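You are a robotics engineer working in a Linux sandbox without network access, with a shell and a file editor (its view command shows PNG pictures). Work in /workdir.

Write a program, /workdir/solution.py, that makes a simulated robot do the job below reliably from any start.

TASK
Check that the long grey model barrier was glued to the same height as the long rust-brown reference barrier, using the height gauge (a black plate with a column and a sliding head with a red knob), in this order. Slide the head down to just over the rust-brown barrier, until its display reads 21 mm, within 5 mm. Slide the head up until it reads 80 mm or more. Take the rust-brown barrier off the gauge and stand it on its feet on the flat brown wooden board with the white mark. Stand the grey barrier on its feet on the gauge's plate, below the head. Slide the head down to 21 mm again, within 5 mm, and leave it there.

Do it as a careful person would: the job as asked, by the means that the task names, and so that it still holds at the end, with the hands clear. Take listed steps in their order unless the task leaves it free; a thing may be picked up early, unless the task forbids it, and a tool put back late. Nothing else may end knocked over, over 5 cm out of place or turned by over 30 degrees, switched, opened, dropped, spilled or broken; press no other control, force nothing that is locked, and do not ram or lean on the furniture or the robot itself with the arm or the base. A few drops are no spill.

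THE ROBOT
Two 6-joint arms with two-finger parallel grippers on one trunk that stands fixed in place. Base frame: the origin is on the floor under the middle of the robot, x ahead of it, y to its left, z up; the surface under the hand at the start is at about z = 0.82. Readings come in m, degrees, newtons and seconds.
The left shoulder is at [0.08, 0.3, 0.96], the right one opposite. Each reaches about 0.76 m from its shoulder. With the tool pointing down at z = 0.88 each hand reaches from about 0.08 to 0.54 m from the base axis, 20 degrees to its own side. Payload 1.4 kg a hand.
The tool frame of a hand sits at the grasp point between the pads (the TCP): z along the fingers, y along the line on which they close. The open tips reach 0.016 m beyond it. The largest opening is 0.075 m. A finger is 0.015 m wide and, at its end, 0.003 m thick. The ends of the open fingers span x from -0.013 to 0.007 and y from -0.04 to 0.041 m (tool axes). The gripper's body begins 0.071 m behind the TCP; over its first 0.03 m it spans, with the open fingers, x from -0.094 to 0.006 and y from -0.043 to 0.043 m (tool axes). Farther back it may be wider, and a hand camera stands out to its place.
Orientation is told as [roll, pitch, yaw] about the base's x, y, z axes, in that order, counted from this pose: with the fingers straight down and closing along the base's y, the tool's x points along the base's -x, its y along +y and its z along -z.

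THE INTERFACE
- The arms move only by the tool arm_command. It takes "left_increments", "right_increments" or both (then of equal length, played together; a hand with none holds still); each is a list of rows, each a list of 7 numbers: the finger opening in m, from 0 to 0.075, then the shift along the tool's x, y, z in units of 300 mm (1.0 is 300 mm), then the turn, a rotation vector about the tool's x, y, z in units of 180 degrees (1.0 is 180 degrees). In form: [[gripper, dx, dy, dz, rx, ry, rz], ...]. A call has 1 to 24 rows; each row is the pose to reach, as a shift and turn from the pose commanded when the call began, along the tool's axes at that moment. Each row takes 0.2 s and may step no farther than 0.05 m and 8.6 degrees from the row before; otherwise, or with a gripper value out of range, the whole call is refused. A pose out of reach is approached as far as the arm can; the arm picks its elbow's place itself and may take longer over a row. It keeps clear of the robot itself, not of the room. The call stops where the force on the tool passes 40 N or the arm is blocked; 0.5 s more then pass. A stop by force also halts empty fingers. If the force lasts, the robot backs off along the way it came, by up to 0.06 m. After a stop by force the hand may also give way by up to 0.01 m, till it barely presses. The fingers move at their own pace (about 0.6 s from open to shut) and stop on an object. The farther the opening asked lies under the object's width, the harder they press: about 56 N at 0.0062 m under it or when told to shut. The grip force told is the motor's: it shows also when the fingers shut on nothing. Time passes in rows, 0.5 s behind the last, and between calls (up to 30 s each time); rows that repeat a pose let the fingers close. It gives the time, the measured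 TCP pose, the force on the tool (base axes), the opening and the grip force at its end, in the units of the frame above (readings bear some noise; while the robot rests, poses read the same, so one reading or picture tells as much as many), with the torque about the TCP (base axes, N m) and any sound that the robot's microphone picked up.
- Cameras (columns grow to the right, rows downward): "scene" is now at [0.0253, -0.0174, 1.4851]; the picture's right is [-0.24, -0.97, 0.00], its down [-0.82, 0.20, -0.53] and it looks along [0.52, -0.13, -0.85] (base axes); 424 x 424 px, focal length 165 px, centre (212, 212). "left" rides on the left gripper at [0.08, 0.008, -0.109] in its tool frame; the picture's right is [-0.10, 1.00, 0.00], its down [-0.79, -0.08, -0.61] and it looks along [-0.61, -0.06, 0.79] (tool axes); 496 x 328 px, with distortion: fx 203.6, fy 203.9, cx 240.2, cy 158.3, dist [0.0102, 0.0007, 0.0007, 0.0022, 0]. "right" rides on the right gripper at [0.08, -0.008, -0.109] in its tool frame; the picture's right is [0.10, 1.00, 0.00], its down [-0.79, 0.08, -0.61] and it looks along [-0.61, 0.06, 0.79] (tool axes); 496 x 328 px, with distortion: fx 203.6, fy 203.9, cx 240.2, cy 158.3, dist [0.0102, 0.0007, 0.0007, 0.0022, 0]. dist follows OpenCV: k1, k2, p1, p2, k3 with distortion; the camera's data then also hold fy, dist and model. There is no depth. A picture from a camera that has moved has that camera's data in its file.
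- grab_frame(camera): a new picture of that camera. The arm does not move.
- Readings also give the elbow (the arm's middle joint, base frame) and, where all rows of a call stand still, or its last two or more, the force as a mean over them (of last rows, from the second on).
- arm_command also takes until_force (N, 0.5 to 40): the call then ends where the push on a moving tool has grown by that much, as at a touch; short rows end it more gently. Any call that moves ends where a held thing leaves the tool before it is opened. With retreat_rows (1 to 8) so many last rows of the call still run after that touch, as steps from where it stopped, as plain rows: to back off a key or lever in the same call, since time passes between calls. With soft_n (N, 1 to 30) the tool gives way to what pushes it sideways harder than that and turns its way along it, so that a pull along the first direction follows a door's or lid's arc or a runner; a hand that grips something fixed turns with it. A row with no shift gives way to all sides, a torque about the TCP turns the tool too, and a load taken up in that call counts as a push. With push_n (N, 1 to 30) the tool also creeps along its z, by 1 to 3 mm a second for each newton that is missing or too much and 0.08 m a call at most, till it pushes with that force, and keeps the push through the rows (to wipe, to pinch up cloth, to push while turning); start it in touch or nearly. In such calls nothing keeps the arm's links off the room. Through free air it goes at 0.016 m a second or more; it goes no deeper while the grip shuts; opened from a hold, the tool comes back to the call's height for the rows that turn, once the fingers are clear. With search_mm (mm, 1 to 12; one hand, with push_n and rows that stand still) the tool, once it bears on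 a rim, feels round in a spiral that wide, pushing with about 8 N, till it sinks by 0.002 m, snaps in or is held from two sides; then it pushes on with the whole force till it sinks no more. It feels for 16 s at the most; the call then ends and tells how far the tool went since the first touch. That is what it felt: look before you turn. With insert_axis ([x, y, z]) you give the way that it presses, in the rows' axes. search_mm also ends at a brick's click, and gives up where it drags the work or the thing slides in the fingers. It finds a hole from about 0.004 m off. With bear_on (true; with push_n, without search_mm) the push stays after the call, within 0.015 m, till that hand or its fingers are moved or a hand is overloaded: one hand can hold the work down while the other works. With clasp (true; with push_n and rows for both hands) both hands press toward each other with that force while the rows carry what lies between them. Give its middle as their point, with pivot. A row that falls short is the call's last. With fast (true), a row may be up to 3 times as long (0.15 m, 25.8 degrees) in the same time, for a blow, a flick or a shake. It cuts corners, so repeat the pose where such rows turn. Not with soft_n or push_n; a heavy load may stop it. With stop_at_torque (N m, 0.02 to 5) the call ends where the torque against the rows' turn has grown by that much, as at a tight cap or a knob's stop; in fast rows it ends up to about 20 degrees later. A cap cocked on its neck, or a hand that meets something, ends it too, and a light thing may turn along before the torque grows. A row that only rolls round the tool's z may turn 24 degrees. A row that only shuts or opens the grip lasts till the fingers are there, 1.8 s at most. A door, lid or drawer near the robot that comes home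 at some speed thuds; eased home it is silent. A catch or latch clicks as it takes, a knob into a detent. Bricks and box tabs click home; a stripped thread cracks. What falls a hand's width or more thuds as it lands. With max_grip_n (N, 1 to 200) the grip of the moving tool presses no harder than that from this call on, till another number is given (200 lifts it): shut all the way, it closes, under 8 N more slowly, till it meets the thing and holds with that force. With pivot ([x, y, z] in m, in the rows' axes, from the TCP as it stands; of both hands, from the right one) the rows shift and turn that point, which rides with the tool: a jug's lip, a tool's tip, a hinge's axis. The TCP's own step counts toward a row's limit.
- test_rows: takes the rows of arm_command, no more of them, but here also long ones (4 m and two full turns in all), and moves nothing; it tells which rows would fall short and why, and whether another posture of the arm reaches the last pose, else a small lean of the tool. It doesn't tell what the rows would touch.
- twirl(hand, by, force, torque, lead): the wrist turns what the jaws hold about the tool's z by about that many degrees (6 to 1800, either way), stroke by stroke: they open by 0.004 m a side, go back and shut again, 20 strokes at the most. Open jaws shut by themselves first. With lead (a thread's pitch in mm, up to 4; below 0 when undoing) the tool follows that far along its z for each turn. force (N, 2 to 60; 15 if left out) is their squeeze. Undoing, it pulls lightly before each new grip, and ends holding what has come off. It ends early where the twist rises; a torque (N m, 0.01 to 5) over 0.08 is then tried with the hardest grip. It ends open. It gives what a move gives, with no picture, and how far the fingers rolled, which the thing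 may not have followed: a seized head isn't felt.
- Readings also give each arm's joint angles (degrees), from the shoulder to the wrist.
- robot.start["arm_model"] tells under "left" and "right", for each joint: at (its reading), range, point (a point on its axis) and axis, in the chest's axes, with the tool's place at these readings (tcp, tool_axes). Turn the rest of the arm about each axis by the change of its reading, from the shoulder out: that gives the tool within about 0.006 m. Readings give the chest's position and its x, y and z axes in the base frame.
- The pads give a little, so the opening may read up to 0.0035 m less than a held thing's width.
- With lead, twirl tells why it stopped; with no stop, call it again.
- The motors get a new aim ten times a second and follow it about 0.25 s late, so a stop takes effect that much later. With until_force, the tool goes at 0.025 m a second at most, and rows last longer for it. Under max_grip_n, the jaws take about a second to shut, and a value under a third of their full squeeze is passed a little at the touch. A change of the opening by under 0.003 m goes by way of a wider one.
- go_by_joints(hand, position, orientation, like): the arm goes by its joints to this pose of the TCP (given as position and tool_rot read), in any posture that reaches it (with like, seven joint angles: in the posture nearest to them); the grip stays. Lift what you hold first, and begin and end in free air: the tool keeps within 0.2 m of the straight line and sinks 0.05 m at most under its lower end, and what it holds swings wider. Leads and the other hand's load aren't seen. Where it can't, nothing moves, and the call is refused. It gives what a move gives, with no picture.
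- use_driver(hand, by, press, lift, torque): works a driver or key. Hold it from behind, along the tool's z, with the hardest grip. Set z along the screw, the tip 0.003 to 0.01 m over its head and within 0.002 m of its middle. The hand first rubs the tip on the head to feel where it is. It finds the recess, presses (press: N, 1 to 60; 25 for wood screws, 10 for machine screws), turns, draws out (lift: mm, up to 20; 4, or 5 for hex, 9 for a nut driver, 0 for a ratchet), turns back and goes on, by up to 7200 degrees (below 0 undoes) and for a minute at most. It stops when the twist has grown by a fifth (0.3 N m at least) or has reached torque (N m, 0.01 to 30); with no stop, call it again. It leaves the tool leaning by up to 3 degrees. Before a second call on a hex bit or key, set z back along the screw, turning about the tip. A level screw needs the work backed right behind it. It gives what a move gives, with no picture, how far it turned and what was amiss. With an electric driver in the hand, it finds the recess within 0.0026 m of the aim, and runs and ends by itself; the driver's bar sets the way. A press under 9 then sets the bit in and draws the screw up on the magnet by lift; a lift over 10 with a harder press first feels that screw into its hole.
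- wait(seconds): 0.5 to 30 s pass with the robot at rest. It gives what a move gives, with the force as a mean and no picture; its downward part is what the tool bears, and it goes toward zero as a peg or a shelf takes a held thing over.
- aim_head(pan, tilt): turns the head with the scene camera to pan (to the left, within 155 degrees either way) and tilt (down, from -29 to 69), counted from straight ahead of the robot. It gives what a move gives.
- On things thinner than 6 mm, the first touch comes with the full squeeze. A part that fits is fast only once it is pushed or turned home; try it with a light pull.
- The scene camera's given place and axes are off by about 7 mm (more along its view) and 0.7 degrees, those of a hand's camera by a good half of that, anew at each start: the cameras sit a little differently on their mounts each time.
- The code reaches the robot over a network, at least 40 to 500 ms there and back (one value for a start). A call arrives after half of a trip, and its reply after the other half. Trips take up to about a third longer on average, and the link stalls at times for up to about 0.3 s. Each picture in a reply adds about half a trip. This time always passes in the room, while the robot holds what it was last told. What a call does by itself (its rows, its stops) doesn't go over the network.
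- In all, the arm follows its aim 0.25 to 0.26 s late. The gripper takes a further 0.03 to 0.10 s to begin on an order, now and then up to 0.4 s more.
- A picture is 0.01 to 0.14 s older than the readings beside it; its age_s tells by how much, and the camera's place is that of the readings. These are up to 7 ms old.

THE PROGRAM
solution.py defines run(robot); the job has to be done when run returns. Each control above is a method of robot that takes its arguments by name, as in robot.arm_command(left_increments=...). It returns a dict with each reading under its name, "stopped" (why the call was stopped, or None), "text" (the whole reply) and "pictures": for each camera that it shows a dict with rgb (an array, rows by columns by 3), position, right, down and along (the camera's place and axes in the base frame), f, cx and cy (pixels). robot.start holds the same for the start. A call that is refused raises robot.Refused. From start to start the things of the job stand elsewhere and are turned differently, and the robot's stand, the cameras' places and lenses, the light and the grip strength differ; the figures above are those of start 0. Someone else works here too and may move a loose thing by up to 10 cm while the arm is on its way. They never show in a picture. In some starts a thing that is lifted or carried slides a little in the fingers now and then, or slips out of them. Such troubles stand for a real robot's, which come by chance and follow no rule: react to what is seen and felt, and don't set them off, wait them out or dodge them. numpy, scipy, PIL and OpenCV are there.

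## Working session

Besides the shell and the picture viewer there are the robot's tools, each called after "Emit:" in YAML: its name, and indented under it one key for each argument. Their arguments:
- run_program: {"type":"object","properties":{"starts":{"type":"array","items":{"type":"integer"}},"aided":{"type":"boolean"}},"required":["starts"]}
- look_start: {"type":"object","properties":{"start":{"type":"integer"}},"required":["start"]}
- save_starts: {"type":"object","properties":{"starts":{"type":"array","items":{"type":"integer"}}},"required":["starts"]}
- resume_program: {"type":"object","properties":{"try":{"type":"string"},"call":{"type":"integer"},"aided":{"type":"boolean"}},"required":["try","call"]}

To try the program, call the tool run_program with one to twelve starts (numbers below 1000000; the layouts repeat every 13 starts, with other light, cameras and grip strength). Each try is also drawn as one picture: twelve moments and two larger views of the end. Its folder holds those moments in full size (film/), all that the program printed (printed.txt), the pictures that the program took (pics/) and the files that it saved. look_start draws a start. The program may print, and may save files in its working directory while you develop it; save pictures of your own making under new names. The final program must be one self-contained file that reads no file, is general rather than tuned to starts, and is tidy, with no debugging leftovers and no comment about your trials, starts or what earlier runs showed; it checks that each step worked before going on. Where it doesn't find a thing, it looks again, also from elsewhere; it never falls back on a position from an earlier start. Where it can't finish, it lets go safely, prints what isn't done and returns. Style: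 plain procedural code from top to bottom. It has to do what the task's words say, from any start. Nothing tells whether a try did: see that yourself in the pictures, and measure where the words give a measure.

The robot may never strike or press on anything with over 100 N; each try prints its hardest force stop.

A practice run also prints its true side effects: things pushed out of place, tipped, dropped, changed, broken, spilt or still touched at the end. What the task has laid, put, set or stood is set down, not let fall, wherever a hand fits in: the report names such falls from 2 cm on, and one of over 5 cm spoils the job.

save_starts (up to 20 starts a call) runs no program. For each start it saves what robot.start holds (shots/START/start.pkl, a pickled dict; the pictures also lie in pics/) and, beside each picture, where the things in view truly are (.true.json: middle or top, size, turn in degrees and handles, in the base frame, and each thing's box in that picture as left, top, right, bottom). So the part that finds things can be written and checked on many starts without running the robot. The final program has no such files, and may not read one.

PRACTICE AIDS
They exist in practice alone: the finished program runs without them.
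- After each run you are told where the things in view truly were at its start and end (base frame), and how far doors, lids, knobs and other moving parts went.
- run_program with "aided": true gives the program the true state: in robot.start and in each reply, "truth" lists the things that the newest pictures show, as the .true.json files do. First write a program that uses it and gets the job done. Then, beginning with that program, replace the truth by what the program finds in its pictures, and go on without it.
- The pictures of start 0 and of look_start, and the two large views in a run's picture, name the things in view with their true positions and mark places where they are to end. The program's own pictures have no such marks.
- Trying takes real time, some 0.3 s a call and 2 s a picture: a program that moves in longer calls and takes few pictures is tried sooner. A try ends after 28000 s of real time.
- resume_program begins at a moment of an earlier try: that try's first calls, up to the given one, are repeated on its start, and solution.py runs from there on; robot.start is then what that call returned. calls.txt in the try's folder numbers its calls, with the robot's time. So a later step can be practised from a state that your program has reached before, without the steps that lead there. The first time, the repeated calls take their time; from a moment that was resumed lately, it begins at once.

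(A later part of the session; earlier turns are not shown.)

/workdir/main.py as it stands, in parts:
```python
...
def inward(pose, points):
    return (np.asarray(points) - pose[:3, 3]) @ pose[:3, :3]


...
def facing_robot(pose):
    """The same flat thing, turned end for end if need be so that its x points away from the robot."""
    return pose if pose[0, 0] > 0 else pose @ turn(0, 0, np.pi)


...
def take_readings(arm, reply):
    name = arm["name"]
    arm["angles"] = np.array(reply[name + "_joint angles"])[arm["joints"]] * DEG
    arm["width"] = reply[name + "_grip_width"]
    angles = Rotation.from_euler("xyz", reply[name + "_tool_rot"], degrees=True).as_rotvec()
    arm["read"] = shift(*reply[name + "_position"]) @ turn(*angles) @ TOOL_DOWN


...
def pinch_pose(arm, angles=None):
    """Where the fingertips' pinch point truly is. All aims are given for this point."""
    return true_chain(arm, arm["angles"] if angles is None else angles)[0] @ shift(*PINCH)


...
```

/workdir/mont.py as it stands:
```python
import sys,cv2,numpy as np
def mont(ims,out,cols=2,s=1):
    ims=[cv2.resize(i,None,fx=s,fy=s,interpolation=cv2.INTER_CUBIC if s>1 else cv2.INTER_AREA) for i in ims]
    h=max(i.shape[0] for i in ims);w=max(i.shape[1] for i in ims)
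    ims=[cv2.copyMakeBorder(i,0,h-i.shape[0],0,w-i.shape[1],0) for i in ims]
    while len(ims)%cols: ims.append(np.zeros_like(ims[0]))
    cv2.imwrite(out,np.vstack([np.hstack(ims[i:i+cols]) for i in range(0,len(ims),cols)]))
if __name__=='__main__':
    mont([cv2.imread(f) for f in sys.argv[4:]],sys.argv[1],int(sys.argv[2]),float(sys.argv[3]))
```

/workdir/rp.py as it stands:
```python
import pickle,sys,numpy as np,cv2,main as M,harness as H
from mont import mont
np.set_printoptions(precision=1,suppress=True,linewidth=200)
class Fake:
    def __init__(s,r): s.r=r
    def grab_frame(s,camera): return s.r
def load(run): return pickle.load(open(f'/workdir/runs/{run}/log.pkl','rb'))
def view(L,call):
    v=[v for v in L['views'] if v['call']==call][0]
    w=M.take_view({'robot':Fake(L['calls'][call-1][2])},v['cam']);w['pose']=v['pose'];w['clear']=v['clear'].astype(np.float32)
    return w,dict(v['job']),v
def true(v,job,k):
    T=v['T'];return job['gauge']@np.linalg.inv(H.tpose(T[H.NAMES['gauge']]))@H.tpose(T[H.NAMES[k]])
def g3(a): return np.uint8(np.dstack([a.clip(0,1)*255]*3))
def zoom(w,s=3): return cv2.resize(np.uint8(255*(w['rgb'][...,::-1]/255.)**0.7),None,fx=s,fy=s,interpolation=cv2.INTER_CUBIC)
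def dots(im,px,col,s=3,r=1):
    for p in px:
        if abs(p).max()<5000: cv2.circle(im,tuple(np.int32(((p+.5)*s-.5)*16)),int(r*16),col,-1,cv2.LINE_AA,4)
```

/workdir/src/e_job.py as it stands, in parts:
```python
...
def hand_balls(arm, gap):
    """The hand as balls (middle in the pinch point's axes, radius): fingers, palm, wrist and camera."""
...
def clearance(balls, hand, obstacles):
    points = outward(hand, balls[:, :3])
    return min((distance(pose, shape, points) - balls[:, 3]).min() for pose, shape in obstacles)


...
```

```bash
cd /workdir && python - <<'E'
from rp import *
for run in '011_start26','011_start34','011_start39','011_start37','010_start21','010_start30','010_start31','010_start32','011_start35':
    L=load(run)
    for c,(n,k,o) in enumerate(L['calls'],1):
        for a in 'left','right':
            if a+'_increments' in k and k[a+'_increments'][0][0]==0 and o[a+'_grip_width']<.004 and L['calls'][c-2][2].get(a+'_grip_width',0)>.005:
                v=[v for v in L['views'] if v['call']<c and v['cam']==a][-1];arm=dict(v['arm']);job=v['job'];o2=L['calls'][c-3][2];M.take_readings(arm,o2)
                P=M.pinch_pose(arm);col='rust' if P[2,3]>.85 else 'grey';b=M.facing_robot(true(v,job,col))
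                B=M.hand_balls(arm,.018);B2=M.hand_balls(arm,.004)
                print(run[5:],a[0],col,'pinch',M.inward(b,P[:3,3])*1000,'post %.1f (%.1f) plate %.1f'%(M.clearance(B,P,[(b,M.POSTS)])*1000,M.clearance(B2,P,[(b,M.POSTS)])*1000,M.clearance(B[B[:,2]<-.01],P,[(job['gauge'],M.PLATE)])*1000),'F',o2[a+'_ft_force'],'T',o2[a+'_torque'])
E
```

```text
tart26 l rust pinch [-8.6 16.3 15.9] post 8.4 (7.2) plate 10.3 F [-7.4, 3.0, -0.3] T [0.03, 0.02, 0.04]
tart26 r grey pinch [ -9.7 -14.6  17.1] post 8.9 (8.7) plate 12.7 F [-0.2, 0.3, 5.7] T [-0.58, -0.07, -0.32]
tart34 l rust pinch [-6.2  6.6 17.6] post 11.9 (11.5) plate 15.6 F [-7.0, 2.2, 0.2] T [-0.05, 0.0, 0.03]
tart34 r grey pinch [ -7.2 -16.2  17.8] post 8.5 (8.1) plate 11.6 F [1.3, 0.7, 8.1] T [-0.91, -0.15, -0.42]
tart39 l rust pinch [-7.1 16.3 16.3] post 8.5 (6.8) plate 10.4 F [3.4, -0.9, 0.8] T [0.05, 0.11, 0.02]
tart39 r grey pinch [ -7.5 -16.3  20. ] post 10.8 (10.1) plate 7.9 F [-8.1, -3.2, 3.1] T [-0.26, -0.12, -0.11]
tart37 l rust pinch [-7.6  3.4 13. ] post 8.6 (8.2) plate 11.2 F [-3.9, 1.6, 1.7] T [0.05, 0.0, -0.01]
tart37 l grey pinch [-7.2 16.6 14.8] post 5.8 (5.5) plate 3.4 F [1.2, -0.8, 2.1] T [0.27, -0.12, 0.14]
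tart21 l rust pinch [-6.8  6.3 14.5] post 9.7 (9.3) plate 12.5 F [-7.7, 1.9, 0.1] T [0.04, -0.06, -0.05]
tart21 r grey pinch [ -8.4 -16.1  13.9] post 5.4 (5.3) plate 11.2 F [0.9, 0.0, 1.9] T [-0.14, -0.01, -0.03]
tart30 l rust pinch [-6.4  4.1 14.4] post 16.2 (15.9) plate 15.3 F [1.0, -1.1, 0.0] T [0.0, 0.04, 0.04]
tart30 l grey pinch [-6.7 16.9 19.6] post 10.1 (9.7) plate 9.8 F [0.5, -0.6, -0.8] T [-0.02, 0.0, 0.02]
tart31 l rust pinch [-7.1 33.5 15.3] post 4.1 (3.5) plate 15.9 F [-7.0, 3.6, -0.5] T [-0.02, -0.02, 0.02]
tart31 r grey pinch [ -7.6 -23.   20.9] post 8.9 (8.7) plate 14.0 F [-2.0, -1.2, 2.9] T [-0.04, 0.01, 0.0]
tart32 l rust pinch [-7.3  3.5 13.5] post 16.2 (15.6) plate 13.9 F [-0.6, -1.3, -1.5] T [0.04, -0.05, 0.03]
tart32 r grey pinch [ -7.1 -15.9  15.8] post 6.9 (6.6) plate 10.6 F [1.2, 0.1, 0.4] T [-0.09, 0.03, -0.04]
tart35 l rust pinch [-6.8  1.9 13.5] post 15.7 (15.3) plate 14.2 F [7.2, -2.9, -0.1] T [-0.02, -0.04, 0.05]
tart35 l grey pinch [-6.  13.9 14.1] post 11.4 (11.1) plate 9.3 F [-6.4, 2.6, 0.6] T [0.0, 0.06, 0.02]
```

```bash
cd /workdir && grep "^\[\(16[2-9]\|17[0-2]\) .*\(move\|find_h\|gap\)" runs/011_start38/dev.txt | sed 's/rot.*F/F/'; echo; grep -B3 -A1 "TRUE height" runs/011_start39/dev.txt | sed 's/rot.*F/F/' | cut -c1-130;  for s in 16 33 34 35 36 37 38 39; do echo -n "$s: "; grep "find_head" runs/011_start$s/dev.txt | awk '{t=$6*1000; if(t<30&&t!=p) printf "%.1f ", t; else printf "."; p=t}'; echo; done
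```

```text
[162 297s] find_head 66.8 true 0.0665 
[163 300s] move r err [-0.3 -0.4  1.4] F [-1.6, -1.0, 2.8] dq [-0.  -0.2 -0.3  0.9  0.1  0.1] 
[164 300s] find_head 40.1 true 0.0396 
[165 302s] move r err [-1.  0.  2.] F [-0.7, -1.9, 3.6] dq [ 0.1 -0.4 -0.1  0.7  0.2  0.1] 
[166 302s] find_head 27.0 true 0.0263 
[167 305s] move r err [-0.8  0.1  2.5] F [-1.2, -0.4, 1.7] dq [ 0.1 -0.4 -0.2  0.9  0.2 -0. ] 
[168 305s] find_head 23.2 true 0.0226 
[169 306s] move r err [-0.1 -0.7  0.4] F [0.0, 0.1, 2.4] dq [-0.  -0.1 -0.   0.3  0.2  0.1] 
[170 306s] find_head 19.3 true 0.019 
[172 309s] set_gap 0.045 -> 0.045 0.0N 

[139 236s] look l True [66, 69] at [-171.2  221.8  170.5] d [-0.2  0.2  0.2] chi 0
[140 236s] look r True [88, 88] at [-92.7  80.1  46.4] d [-0.5 -0.1 -1.3] chi 0
[141 241s]    TRUE grey model barrier [0.616, -0.075, 0.856] -93.0 tilt 5 [0.845, 0.868]
[141 241s]    TRUE height gauge [0.631, -0.071, 0.915] -90.0 tilt 0 [0.82, 1.011]
[141 241s] move r err [-0.3 -3.3 -7.6] F [9.6, -0.8, 1.3] dq [-0.5  1.4 -1.   0.6 -0.8 -0.9] 
16: .....25.2 22.4 22.1 ..22.2 .............25.2 23.4 21.3 21.2 
33: .....24.4 20.7 ...19.9 .............25.5 21.8 21.5 
34: .....24.4 22.7 20.9 20.8 ..20.7 .............24.8 23.3 21.3 21.2 
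35: .....25.2 22.8 22.1 22.0 ..22.3 ..............25.4 23.1 21.8 21.7 
36: .....25.4 21.6 21.5 .................25.0 22.4 22.3 
37: .....24.2 22.4 ...21.9 ..............25.5 23.3 .
38: .....24.3 23.0 20.4 20.3 ..20.2 ..............26.3 22.6 19.0 18.9 
39: .....26.1 22.6 22.1 ..22.3 ............28.4 22.2 22.1 
```

```bash
cd /workdir && ls && cat src/a_head.py src/b_arm.py
```

```text
__pycache__
build.sh
cal0.py
cal1.py
cal2.py
col.py
dev.py
dev_solution.py
ed.py
harness.py
kin.py
main.py
mont.py
ov.py
pics
reach.py
rp.py
runs
sh.sh
shots
solution.py
src
src_v1
src_v2
start0
t_bar.py
t_ekf.py
t_fr.py
t_model.py
t_ov.py
t_prof.py
t_scene.py
t_slip.py
t_tips.py
v
vis0.py
"""Check a grey model barrier against a rust-brown one on a height gauge.

The gauge's plate is the landmark: every hand picture is fitted to its outline, which tells where
the hand truly is. Poses are 4 x 4 matrices, lengths metres, angles radians.
"""
import contextlib
import itertools

import cv2
import numpy as np
from scipy.spatial.transform import Rotation

STEPS = ["slide the head down over the rust-brown barrier", "slide the head up",
         "stand the rust-brown barrier on the board", "stand the grey barrier below the head",
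         "slide the head down over the grey barrier"]
SPARE_ROUNDS = 9

DEG = np.pi / 180
BENCH_Z = 0.82
LOW_READING, HIGH_READING = 0.021, 0.088

# Shapes are lists of boxes (lowest corner, highest corner). Each thing's origin is the middle of
# its underside, with y along its long side and x from its front to its back.
PLATE_TOP, BEVEL, BOARD_TOP, BARRIER_TOP = 0.025, 0.001, 0.009, 0.0187
PLATE = [((-0.06, -0.125, 0), (0.06, 0.125, PLATE_TOP))]
COLUMN = [((0.036, -0.01, 0.025), (0.048, 0.01, 0.191)), ((0.03, -0.017, 0.025), (0.054, 0.017, 0.031))]
CASE = [((0.019, -0.024, 0.028), (0.052, 0.024, 0.062))]
PROBE = [((-0.023, -0.005, 0.026), (0.02, 0.005, 0.034)), ((-0.021, -0.003, 0), (-0.015, 0.003, 0.026)),
         ((-0.036, -0.012, 0), (0, 0.012, 0.003)), ((-0.03, -0.018, 0), (-0.006, 0.018, 0.003))]
KNOB = [((0.022, -0.054, 0.037), (0.038, -0.036, 0.053))]
BOARD = [((-0.05, -0.125, 0), (0.05, 0.125, BOARD_TOP))]
MARK = [((-0.045, -0.03, BOARD_TOP), (0.045, 0.03, BOARD_TOP))]
RAIL = [((-0.009, -0.105, 0.0085), (-0.006, 0.105, BARRIER_TOP))]
POSTS = [((-0.006, y - 0.003, 0.003), (0.006, y + 0.003, BARRIER_TOP)) for y in (-0.07, 0.07)]
FEET = [((-0.01, y - 0.01, 0), (0.01, y + 0.01, 0.003)) for y in (-0.07, 0.07)]
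BARRIER = RAIL + POSTS + FEET
PAINTED = {"rust": RAIL + POSTS, "grey": BARRIER}
RAIL_X, RAIL_Z, PROBE_X = -0.0075, 0.0136, -0.018

# The hand, in tool axes. FINGER is a finger's outline as x, z and thickness.
FINGER = np.array([(0.006, 0.016, 0.003), (-0.008, 0.016, 0.003), (-0.05, -0.035, 0.016),
                   (-0.08, -0.052, 0.016), (-0.094, -0.071, 0.012), (0.006, -0.071, 0.024),
                   (0.006, -0.048, 0.024)])
PALM = [((-0.094, -0.045, -0.101), (0.006, 0.045, -0.066))]
WRIST = [((-0.078, -0.034, -0.24), (-0.01, 0.034, -0.101)), ((-0.01, -0.026, -0.145), (0.105, 0.026, -0.098))]
PINCH = np.array([-0.003, 0, 0.008])
TOOL_DOWN = np.diag([-1.0, 1, -1, 1])
WIDE, KNOB_GAP, RAIL_GAP = 0.075, 0.045, 0.018

# Places for a hand to look from: in front of the gauge, to its side, over the bench, and pitch in degrees.
PARK = (0.17, 0.22, 0.17, 38)
LOOKOUTS = [(0.12, 0.16, 0.19, 33), (0.085, 0.19, 0.15, 44), (0.16, 0.05, 0.18, 33), (0.2, 0.12, 0.15, 38),
            (0.1, 0.24, 0.2, 40), (0.12, 0.1, 0.15, 30)]

# What the joint readings leave out: joint offsets, the arm's stand and the camera's mount, which are
# fixed, and the joints' play and the links' flex, which change with the posture.
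OFFSET, PLAY, STAND, MOUNT, FLEX = slice(0, 6), slice(6, 12), slice(12, 15), slice(15, 21), slice(21, 24)
ERROR_SPREAD = np.r_[np.array([0.8, 0.8, 0.5, 3.5, 3, 3, 0.2, 0.15, 0.1, 0.2, 0.15, 0.2]) * DEG,
                     [0.016, 0.012, 0.007], [0.004] * 3, [0.3 * DEG] * 3, [0.001] * 3]
DBG = {}
EDGE_SPREAD = 2.0
FRICTION_LAG = np.array([0.15, 0.7, 0.4, 0.15, 0.3, 0.2]) * DEG


class Trouble(Exception):
    """A step did not work as planned."""


# ---------------------------------------------------------------- geometry

def shift(x, y, z):
    pose = np.eye(4)
    pose[:3, 3] = x, y, z
    return pose


def turn(x, y, z):
    pose = np.eye(4)
    pose[:3, :3] = cv2.Rodrigues(np.array([x, y, z], float))[0]
    return pose


def nudge(pose, step):
    """The pose shifted, and turned about its own origin, along the base's axes."""
    moved = turn(*step[3:]) @ pose
    moved[:3, 3] = pose[:3, 3] + step[:3]
    return moved


def between(start, end):
    """The step that nudges one pose into another."""
    angles = Rotation.from_matrix(end[:3, :3] @ start[:3, :3].T).as_rotvec()
    return np.concatenate([end[:3, 3] - start[:3, 3], angles])


def outward(pose, points):
    return np.asarray(points) @ pose[:3, :3].T + pose[:3, 3]


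def inward(pose, points):
    return (np.asarray(points) - pose[:3, 3]) @ pose[:3, :3]


def heading(pose):
    return np.arctan2(-pose[0, 1], pose[1, 1])


def facing_robot(pose):
    """The same flat thing, turned end for end if need be so that its x points away from the robot."""
    return pose if pose[0, 0] > 0 else pose @ turn(0, 0, np.pi)


def upright(pose):
    return pose[2, 2] > 0.9


def corners(pose, shape):
    return outward(pose, [list(itertools.product(*zip(*box))) for box in shape])


def distance(pose, shape, points):
    """How far each point is outside a shape; below zero inside it."""
    boxes, local = np.array(shape), inward(pose, points)[..., None, :]
    out = np.maximum(boxes[:, 0] - local, local - boxes[:, 1])
    return (np.linalg.norm(out.clip(0), axis=-1) + out.max(-1).clip(None, 0)).min(-1)


def head_pose(job, reading=None):
    return job["gauge"] @ shift(0, 0, PLATE_TOP + (job["reading"] if reading is None else reading))


def ramp(values, low, high):
    return np.clip((values - low) / (high - low), 0, 1).astype(np.float32)


# ---------------------------------------------------------------- arms

def new_arm(start, name):
    model = start["arm_model"][name]
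    joints = [i for i, axis in enumerate(model["axis"]) if any(axis)]
    chest, tool = shift(*start["chest position"]), shift(*model["tcp"])
    tool[:3, :3] = Rotation.from_matrix(np.transpose(model["tool_axes"])).as_matrix()
    limits = np.array(model["range"])[joints] * DEG + [3 * DEG, -3 * DEG]
    limits[2, 0], limits[3, 1] = 38 * DEG, 73 * DEG  # keeps the elbow bent and the hand off the forearm
    arm = {"name": name, "side": 1 if name == "left" else -1, "joints": joints, "limits": limits,
           "pivots": outward(chest, np.array(model["point"])[joints]), "axes": np.array(model["axis"])[joints],
           "zero": np.array(model["at"])[joints] * DEG, "tool": chest @ tool,
           "error": np.zeros(len(ERROR_SPREAD)), "calibrated": False,
           "lag": np.array([-FRICTION_LAG, FRICTION_LAG]), "gap": WIDE, "load": None, "way_out": []}
    take_readings(arm, start)
    arm["mount"] = np.linalg.inv(arm["read"]) @ camera_pose(start["pictures"][name])
    arm["order"], arm["aim"], arm["seen_at"] = arm["read"], arm["angles"], arm["angles"]
    tie = np.eye(len(ERROR_SPREAD))  # the offsets turn the hand far more than they shift it
    tie[STAND, OFFSET] = -chain(arm, arm["angles"])[1][:3]
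    arm["first_doubt"] = tie @ np.diag(ERROR_SPREAD ** 2) @ tie.T
    return arm


def take_readings(arm, reply):
    name = arm["name"]
    arm["angles"] = np.array(reply[name + "_joint angles"])[arm["joints"]] * DEG
    arm["width"] = reply[name + "_grip_width"]
    angles = Rotation.from_euler("xyz", reply[name + "_tool_rot"], degrees=True).as_rotvec()
    arm["read"] = shift(*reply[name + "_position"]) @ turn(*angles) @ TOOL_DOWN


def chain(arm, angles):
    """The tool's pose by the arm's model, and the step that each joint gives it."""
    spin, place, pivots, axes = np.eye(3), np.zeros(3), [], []
    for pivot, axis, angle in zip(arm["pivots"], arm["axes"], angles - arm["zero"]):
        pivots.append(spin @ pivot + place)
        axes.append(spin @ axis)
        spin = spin @ cv2.Rodrigues(axis * angle)[0]
        place = pivots[-1] - spin @ pivot
    moved = shift(*place)
    moved[:3, :3] = spin
    tool = moved @ arm["tool"]
    return tool, np.hstack([np.cross(axes, tool[:3, 3] - pivots), axes]).T


def true_chain(arm, angles):
    tool, steps = chain(arm, angles + arm["error"][OFFSET] + arm["error"][PLAY])
    tool[:3, 3] += arm["error"][STAND] + arm["error"][FLEX]
    return tool, steps


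def pinch_pose(arm, angles=None):
    """Where the fingertips' pinch point truly is. All aims are given for this point."""
    return true_chain(arm, arm["angles"] if angles is None else angles)[0] @ shift(*PINCH)


def solve(arm, aim, angles):
    """Joint angles for an aim. Out of reach, the hand tilts, but least about the line it closes on."""
    low, high = arm["limits"].T
    weight = np.eye(6)
    weight[3:, 3:] = np.diag([0.006, 0.06, 0.006]) @ aim[:3, :3].T
    for _ in range(40):
        tool, steps = true_chain(arm, angles)
        steps[:3] += np.cross(steps[3:].T, tool[:3, :3] @ PINCH).T
        steps, miss = weight @ steps, weight @ between(tool @ shift(*PINCH), aim)
        free = np.ones(6, bool)
        while True:
            change = np.linalg.lstsq(steps * free, miss, rcond=1e-6)[0] * free
            blocked = (angles <= low) & (change < 0) | (angles >= high) & (change > 0)
            if not blocked.any():
                break
            free[np.argmax(abs(change) * blocked)] = False
        angles = np.clip(angles + change / max(1, abs(change).max() / 0.3), low, high)
        if abs(change).max() < 3e-4:
            break
    return angles


def send(job, arm, orders):
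    """Play joint orders as rows. Raises Trouble if the robot stops on the way."""
    poses = [arm["order"]]
    for angles in orders:
        last = poses[-1]
        step = between(last, chain(arm, angles)[0])
        parts = int(max(np.linalg.norm(step[:3]) / 0.048, np.linalg.norm(step[3:]) / (8.3 * DEG))) + 1
        poses += [nudge(last, step * (i + 1) / parts) for i in range(parts)]
    poses = poses[1:] or poses
    for first in range(0, len(poses), 24):
        batch = poses[first:first + 24]
        steps = [between(np.eye(4), np.linalg.inv(arm["order"]) @ pose) for pose in batch]
        rows = [np.r_[arm["gap"], step[:3] / 0.3, step[3:] / np.pi].tolist() for step in steps]
        reply = job["robot"].arm_command(**{arm["name"] + "_increments": rows})
        take_readings(arm, reply)
        arm["order"] = batch[-1]
        if reply["stopped"]:
            arm["order"], arm["aim"] = arm["read"], arm["angles"]
            raise Trouble(f"the {arm['name']} arm stopped: {reply['stopped']}")


def move(job, arm, aim, pace=0.025, free=True):
    """Go straight to an aim and ease in, with each joint ordered ahead by what its friction holds back.

    A move through free air also measures that lag anew.
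    """
    start = pinch_pose(arm, arm["aim"])
    step = between(start, pinch_pose(arm, solve(arm, aim, arm["aim"])))
    count = int(1.5 * max(np.linalg.norm(step[:3]) / pace, np.linalg.norm(step[3:]) / (7.5 * DEG))) + 3
    reached, way, run, orders = arm["angles"], np.zeros(6), np.zeros(6), []
    for share in np.sin(np.linspace(0, np.pi / 2, count + 1)[1:]) ** 2:
        arm["aim"] = solve(arm, nudge(start, step * share), arm["aim"])
        change = arm["aim"] - reached
        change[abs(change) < 0.07 * DEG] = 0
        run = np.where(change * way < 0, 0, run) + change
        reached, way = reached + change, np.sign(run)
        orders.append(reached + (arm["lag"][0] * (1 - way) + arm["lag"][1] * (1 + way)) / 2)
    send(job, arm, orders + orders[-1:])
    if free:
        if np.linalg.norm(between(pinch_pose(arm), pinch_pose(arm, arm["aim"]))[:3]) > 0.015:
            raise Trouble(f"the {arm['name']} hand is held back")
        short = np.clip(reached - arm["angles"], -0.6 * DEG, 0.6 * DEG)
        arm["lag"] = np.clip(arm["lag"] + 0.5 * short * [way <= 0, way >= 0], -1.1 * DEG, 1.1 * DEG)


def settle(job, arm, aim, within=0.002):
    """Move to an aim and correct until the readings put the fingertips there."""
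    lag = arm["lag"]
    for attempt in range(5):
        move(job, arm, aim, pace=0.008)
        miss = np.linalg.norm(between(pinch_pose(arm), aim)[:3])
        if miss < within:
            return
        if attempt and miss > 0.0065:
            arm["lag"] = lag
            raise Trouble(f"something is in the {arm['name']} hand's way")


def relax(job, arm):
    """Order the pose that the arm is in, so that it presses on nothing."""
    arm["aim"] = arm["angles"]
    send(job, arm, [arm["aim"] + arm["lag"].mean(0)])


def set_gap(job, arm, gap):
    arm["gap"] = gap
    send(job, arm, [])
```

```bash
cd /workdir && cat src/e_job.py
```

```text
# ---------------------------------------------------------------- choosing grips

def hand_balls(arm, gap):
    """The hand as balls (middle in the pinch point's axes, radius): fingers, palm, wrist and camera."""
    edge = np.vstack([np.linspace(a, b, 9) for a, b in zip(FINGER, np.roll(FINGER, -1, axis=0))])
    balls = [(x, side * (gap / 2 + out), z, 0) for x, z, thick in edge for out in (0, thick) for side in (1, -1)]
    balls += [(x, y, -0.086, 0.015) for x in np.linspace(-0.081, -0.007, 5) for y in np.linspace(-0.03, 0.03, 5)]
    balls += [(-0.044, 0, z, 0.033) for z in (-0.12, -0.145, -0.17)]
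    balls += [(x, 0, -0.12, 0.008) for x in np.linspace(0, 0.07, 6)]
    balls += [(*outward(arm["mount"], (0, 0, -0.012)), 0.018)]
    return np.array(balls) - np.r_[PINCH, 0]


def clearance(balls, hand, obstacles):
    points = outward(hand, balls[:, :3])
    return min((distance(pose, shape, points) - balls[:, 3]).min() for pose, shape in obstacles)


def side_grip(arm, lean, tilt):
    """The hand closing along x, camera on top, leaning to its own side and tilted towards the robot."""
    side = arm["side"]
    return turn(0, -tilt, 0) @ turn(-side * lean, 0, 0) @ turn(0, 0, side * np.pi / 2) @ TOOL_DOWN


def choose_knob_grip(job, arm):
    """The hand's pose on the knob, in the head's axes, that reaches the whole slide and sees the display."""
    balls, options = hand_balls(arm, KNOB_GAP), []
    for lean, tilt in itertools.product((15, 25, 35), (30, 40, 50)):
        grip = shift(*np.mean(KNOB[0], axis=0)) @ side_grip(arm, lean * DEG, tilt * DEG) @ shift(-0.001, 0, 0.004)
        cost = 0.1 * (lean - tilt)
        for reading in LOW_READING, HIGH_READING:
            aim = head_pose(job, reading) @ grip
            miss = between(aim, pinch_pose(arm, solve(arm, aim, arm["zero"])))
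            room = clearance(balls, aim, [(job["gauge"] @ shift(0, 0, BARRIER_TOP), PLATE)])
            cost += np.linalg.norm(miss[3:]) / DEG + 1000 * (np.linalg.norm(miss[:3]) + max(0, 0.018 - room))
        options.append((cost, grip))
    cost, grip = min(options, key=lambda option: option[0])
    if cost > 25:
        raise Trouble("the knob is out of reach")
    return grip


def rail_grip(arm, barrier, grip):
    """The hand's pose on a standing barrier's rail."""
    lean = grip["lean"]
    heel = (PINCH[0] - FINGER[1, 0]) * np.sin(lean) + (FINGER[1, 1] - PINCH[2]) * np.cos(lean)
    rail = facing_robot(barrier @ shift(RAIL_X, 0, grip["height"] + heel))
    return rail @ shift(0, grip["along"], 0) @ side_grip(arm, lean, 3 * DEG)


def choose_rail_grip(job, colour, goal, slack):
    """The hand and grip that best reach a barrier and its goal, where it may stand askew by the slack."""
    barrier, options = job[colour], []
    gauge = [(job["gauge"], COLUMN), (head_pose(job), CASE + PROBE + KNOB)]
    for arm in job["arms"]:
        balls = hand_balls(arm, RAIL_GAP)
        for lean, along in itertools.product(np.array([12, 18, 24, 30]) * DEG, np.arange(-0.04, 0.041, 0.008)):
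            grip = {"lean": lean, "along": along, "height": 0.005}
            pinch = rail_grip(arm, barrier, grip)[:3, 3]
            if barrier[2, 3] < BENCH_Z + 0.001 and distance(job["board"], BOARD, (*pinch[:2], BENCH_Z)) < 0.019:
                grip["height"] = BOARD_TOP + 0.001
            cost = 60 * abs(along) + 0.05 * lean / DEG + 300 * grip["height"]
            for place, askew in (barrier, 5 * DEG), (goal, slack):
                aim = rail_grip(arm, place, grip)
                hand = pinch_pose(arm, solve(arm, aim, arm["zero"]))
                miss = between(aim, hand)
                cost += (np.linalg.norm(miss[3:5]) / (7 * DEG)) ** 2 + 2 * (miss[5] / askew) ** 2
                cost += 1000 * np.linalg.norm(miss[:3])
                cost += 600 * max(0, 0.014 - clearance(balls, shift(0, 0, 0.012) @ hand, gauge))
                cost += 600 * max(0, 0.005 - clearance(balls, hand, [(place, POSTS)]))
            options.append((cost, arm, grip))
    cost, arm, grip = min(options, key=lambda option: option[0])
    if cost > 40:
        raise Trouble(f"no grip reaches both the {colour} barrier and its place")
    grip["cost"] = cost
    return arm, grip


# ---------------------------------------------------------------- the steps

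def lookout(job, arm, back, aside, height, pitch):
    """A pose on the arm's own side from which its camera faces the things in front of the gauge."""
    place = shift(*outward(job["gauge"], (-back, arm["side"] * aside, height)))
    bearing = heading(job["gauge"]) - arm["side"] * np.arctan2(aside, back - 0.04)
    return place @ turn(0, 0, bearing) @ turn(0, -pitch * DEG, 0) @ TOOL_DOWN


def go_in(job, arm, aims):
    """Go through these aims, and note them as the way back."""
    for aim in aims:
        move(job, arm, aim)
        arm["way_out"].append(aim)


def withdraw(job, arm):
    """Let go, back out the way the hand came and park it clear of the work, looking at it."""
    if arm["gap"] == 0:
        relax(job, arm)
        set_gap(job, arm, min(arm["width"] + RAIL_GAP, WIDE))
    while arm["way_out"]:
        move(job, arm, arm["way_out"][-1])
        arm["way_out"].pop()
    arm["gap"], arm["load"] = WIDE, None
    if "gauge" in job:
        park = lookout(job, arm, *PARK)
        if np.linalg.norm(between(pinch_pose(arm), park)[:3]) > 0.03:
            move(job, arm, park, pace=0.035)


def calibrate(job, arm):
    """Learn the arm's errors by looking at its fingertips, and at the plate from several sides."""
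    arm.update(error=np.zeros(len(ERROR_SPREAD)), doubt=arm["first_doubt"], calibrated=False)
    views, located = [take_view(job, arm["name"])], 0
    for place in LOOKOUTS:
        move(job, arm, lookout(job, arm, *place), pace=0.035)
        views.append(look(job, arm, must_locate=False))
        located += views[-1]["located"]
        if located >= 3 and find_fingertips(arm, views):
            arm["calibrated"] = True
            return
    raise Trouble(f"the {arm['name']} hand's camera does not find the plate")


def survey(job):
    """Park the hands and find everything anew with them, from more places if that is not enough."""
    for arm in job["arms"]:
        withdraw(job, arm)
    views = [look(job, arm, must_locate=False) for arm in job["arms"] if arm["calibrated"]]
    if sum(view["located"] for view in views) < 2:
        find_gauge(job)
        for arm in job["arms"]:
            calibrate(job, arm)
            withdraw(job, arm)
        views = [look(job, arm) for arm in job["arms"]]
    for place, arm in itertools.product(LOOKOUTS[:3], job["arms"]):
        try:
            find_head(job, views)
            find_board(job, views + [take_view(job, "scene")])
            find_barrier(job, views, "rust")
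            find_barrier(job, views, "grey")
            return
        except Trouble as trouble:
            print(f"Looking again: {trouble}.")
        move(job, arm, lookout(job, arm, *place), pace=0.035)
        views.append(look(job, arm))
        withdraw(job, arm)
    raise Trouble("the knob, the board and the barriers were not all found")


def slide_head(job, goal):
    """Take the knob, which is on the right, and slide the head in shrinking steps until it is at the goal."""
    arm = job["arms"][1]
    grip = choose_knob_grip(job, arm)
    near = shift(0, -0.012, 0) @ grip @ shift(0, 0, -0.035)
    arm["gap"] = KNOB_GAP
    go_in(job, arm, [head_pose(job, 0.07) @ shift(-0.04, -0.08, 0.01) @ near])
    look(job, arm)
    go_in(job, arm, [head_pose(job) @ near])
    for aim, within in (shift(0, -0.005, 0) @ grip @ shift(0, 0, -0.008), 0.003), (grip, 0.002):
        find_head(job, [look(job, arm)])
        settle(job, arm, head_pose(job) @ aim, within)
    set_gap(job, arm, 0)
    way = np.sign(goal - job["reading"])
    for _ in range(14):
        if not 0.012 < arm["width"] < 0.023:
            raise Trouble("the knob is not in the fingers")
        arm["way_out"][-1] = pinch_pose(arm) @ np.linalg.inv(grip) @ near
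        find_head(job, [look(job, arm)])
        left = (goal - job["reading"]) * way
        if left < 0.002:
            relax(job, arm)
            set_gap(job, arm, KNOB_GAP)
            return
        step = way * min(0.75 * (left - 0.0008), 0.025)
        move(job, arm, shift(0, 0, step) @ pinch_pose(arm, arm["aim"]), pace=0.005, free=False)
    raise Trouble(f"the head stays at {job['reading'] * 1000:.0f} mm")


def holds_rail(arm):
    return 0.001 < arm["width"] < 0.0034


def goal_pose(job, place):
    """Where a barrier is to stand on the board or on the gauge."""
    if place == "board":
        return job["board"] @ shift(0, 0, BOARD_TOP)
    return job["gauge"] @ shift(PROBE_X, 0, PLATE_TOP)


def at_height(pose, height):
    return shift(0, 0, height - pose[2, 3]) @ pose


def way_to(job, arm, aim):
    """The way to a spot over an aim that passes in front of the gauge's head."""
    ahead, left = job["gauge"][:3, :2].T
    back = max(0, inward(job["gauge"], aim[:3, 3])[0] + 0.085)
    before = shift(*-back * ahead) @ at_height(aim, BENCH_Z + 0.07)
    return [shift(*0.08 * arm["side"] * left - 0.02 * ahead + (0, 0, 0.02)) @ before, before, shift(0, 0, 0.025) @ aim]


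def watch(job, arm):
    """Pictures from both hands, of which the one that is at work must be located."""
    return [look(job, each, must_locate=each is arm) for each in job["arms"]]


def take_barrier(job, arm, colour, grip):
    """Close in on a barrier, finding it anew at each stage, and pinch its rail."""
    aim = rail_grip(arm, job[colour], grip)
    arm["gap"] = 0.03
    go_in(job, arm, way_to(job, arm, aim)[:2])
    for height in 0.025, 0.005, 0:
        find_barrier(job, watch(job, arm), colour)
        planned, aim = aim, rail_grip(arm, job[colour], grip)
        if np.linalg.norm(between(planned, aim) * [1, 1, 1, 0.1, 0.1, 0.1]) > 0.015:
            raise Trouble(f"the {colour} barrier is not where it was")
        arm["gap"], arm["way_out"] = RAIL_GAP, way_to(job, arm, aim)
        settle(job, arm, shift(0, 0, height) @ aim)
    set_gap(job, arm, 0.007)
    set_gap(job, arm, 0)
    if not holds_rail(arm):
        raise Trouble(f"the fingers missed the {colour} barrier's rail")
    arm["load"] = np.linalg.inv(aim) @ job[colour]


def carry_barrier(job, arm, colour, place):
    """Lift the held barrier over the plate's rim and carry it until it hangs over its place."""
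    pose = job[colour]
    for _ in range(4):
        move(job, arm, at_height(pose, BENCH_Z + PLATE_TOP + 0.013) @ np.linalg.inv(arm["load"]), pace=0.012)
        if not holds_rail(arm):
            raise Trouble(f"the {colour} barrier slipped out of the fingers")
        views = watch(job, arm)
        if place == "board":
            find_board(job, views)
        goal = goal_pose(job, place) @ turn(0, 0, 0 if pose[0, 0] > 0 else np.pi)
        if np.linalg.norm(between(pose, goal) * [1, 1, 0, 0, 0, 0.1]) < 0.015:
            return goal
        pose = goal
    raise Trouble(f"the {place} keeps moving")


def set_down(job, arm, colour, pose):
    """Lower the held barrier onto its feet in this pose and let it go."""
    aim = pose @ np.linalg.inv(arm["load"])
    arm["way_out"] = way_to(job, arm, aim)
    with contextlib.suppress(Trouble):  # the feet may touch early
        settle(job, arm, shift(0, 0, 0.006) @ aim)
    look(job, arm, must_locate=False)
    move(job, arm, shift(0, 0, -0.001) @ aim, pace=0.004, free=False)
    set_gap(job, arm, 0.007)
    set_gap(job, arm, RAIL_GAP)
    job[colour], arm["load"] = pose, None


def move_barrier(job, colour, place):
    """Stand a barrier in its place; if that fails on the way, stand it back where it was."""
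    if not upright(job[colour]):
        raise Trouble(f"the {colour} barrier has fallen over")
    arm, grip = choose_rail_grip(job, colour, goal_pose(job, place), 10 * DEG if place == "board" else 2.5 * DEG)
    take_barrier(job, arm, colour, grip)
    try:
        goal = carry_barrier(job, arm, colour, place)
    except Trouble:
        if holds_rail(arm):
            move(job, arm, at_height(job[colour] @ np.linalg.inv(arm["load"]), pinch_pose(arm)[2, 3]), pace=0.012)
            set_down(job, arm, colour, job[colour])
        raise
    set_down(job, arm, colour, goal)


# ---------------------------------------------------------------- the job

def stands_on(job, colour, place, room):
    """Whether a barrier is upright with both feet within this room, across and along, of its place."""
    feet = inward(goal_pose(job, place), corners(job[colour], FEET).mean(1))
    return upright(job[colour]) and np.all(abs(feet) < (*room, 0.003))


def first_open_step(job):
    """The number of the first step that is not done, judged by how things stand now."""
    low, high = abs(job["reading"] - LOW_READING) < 0.0037, job["reading"] > 0.082
    if job["step"] == 0 and not (low and stands_on(job, "rust", "gauge", (0.025, 0.12))):
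        return 0
    if not stands_on(job, "rust", "board", (0.04, 0.115)):
        return 2 if high else 1
    if not stands_on(job, "grey", "gauge", (0.014, 0.09)):
        return 3 if high else 1
    return 5 if low else 4


def do_step(job):
    if job["step"] == 0 and not stands_on(job, "rust", "gauge", (0.025, 0.12)):
        if job["reading"] > 0.05:
            move_barrier(job, "rust", "gauge")
        else:
            slide_head(job, HIGH_READING)
    elif job["step"] in (0, 4):
        slide_head(job, LOW_READING)
    elif job["step"] == 1:
        slide_head(job, HIGH_READING)
    elif job["step"] == 2:
        move_barrier(job, "rust", "board")
    else:
        move_barrier(job, "grey", "gauge")


def run(robot):
    job = {"robot": robot, "arms": [new_arm(robot.start, name) for name in ("left", "right")], "step": 0}
    for _ in range(len(STEPS) + SPARE_ROUNDS):
        try:
            survey(job)
            job["step"] = first_open_step(job)
            if job["step"] == len(STEPS):
                print(f"Done: the head is at {job['reading'] * 1000:.0f} mm over the grey barrier.")
                return
            do_step(job)
        except (Trouble, robot.Refused) as trouble:
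            print(f"Trying again: {trouble}.")
    for arm in job["arms"]:
        with contextlib.suppress(Trouble, robot.Refused):
            withdraw(job, arm)
    print("Not done: " + "; ".join(STEPS[job["step"]:]) + ".")
```

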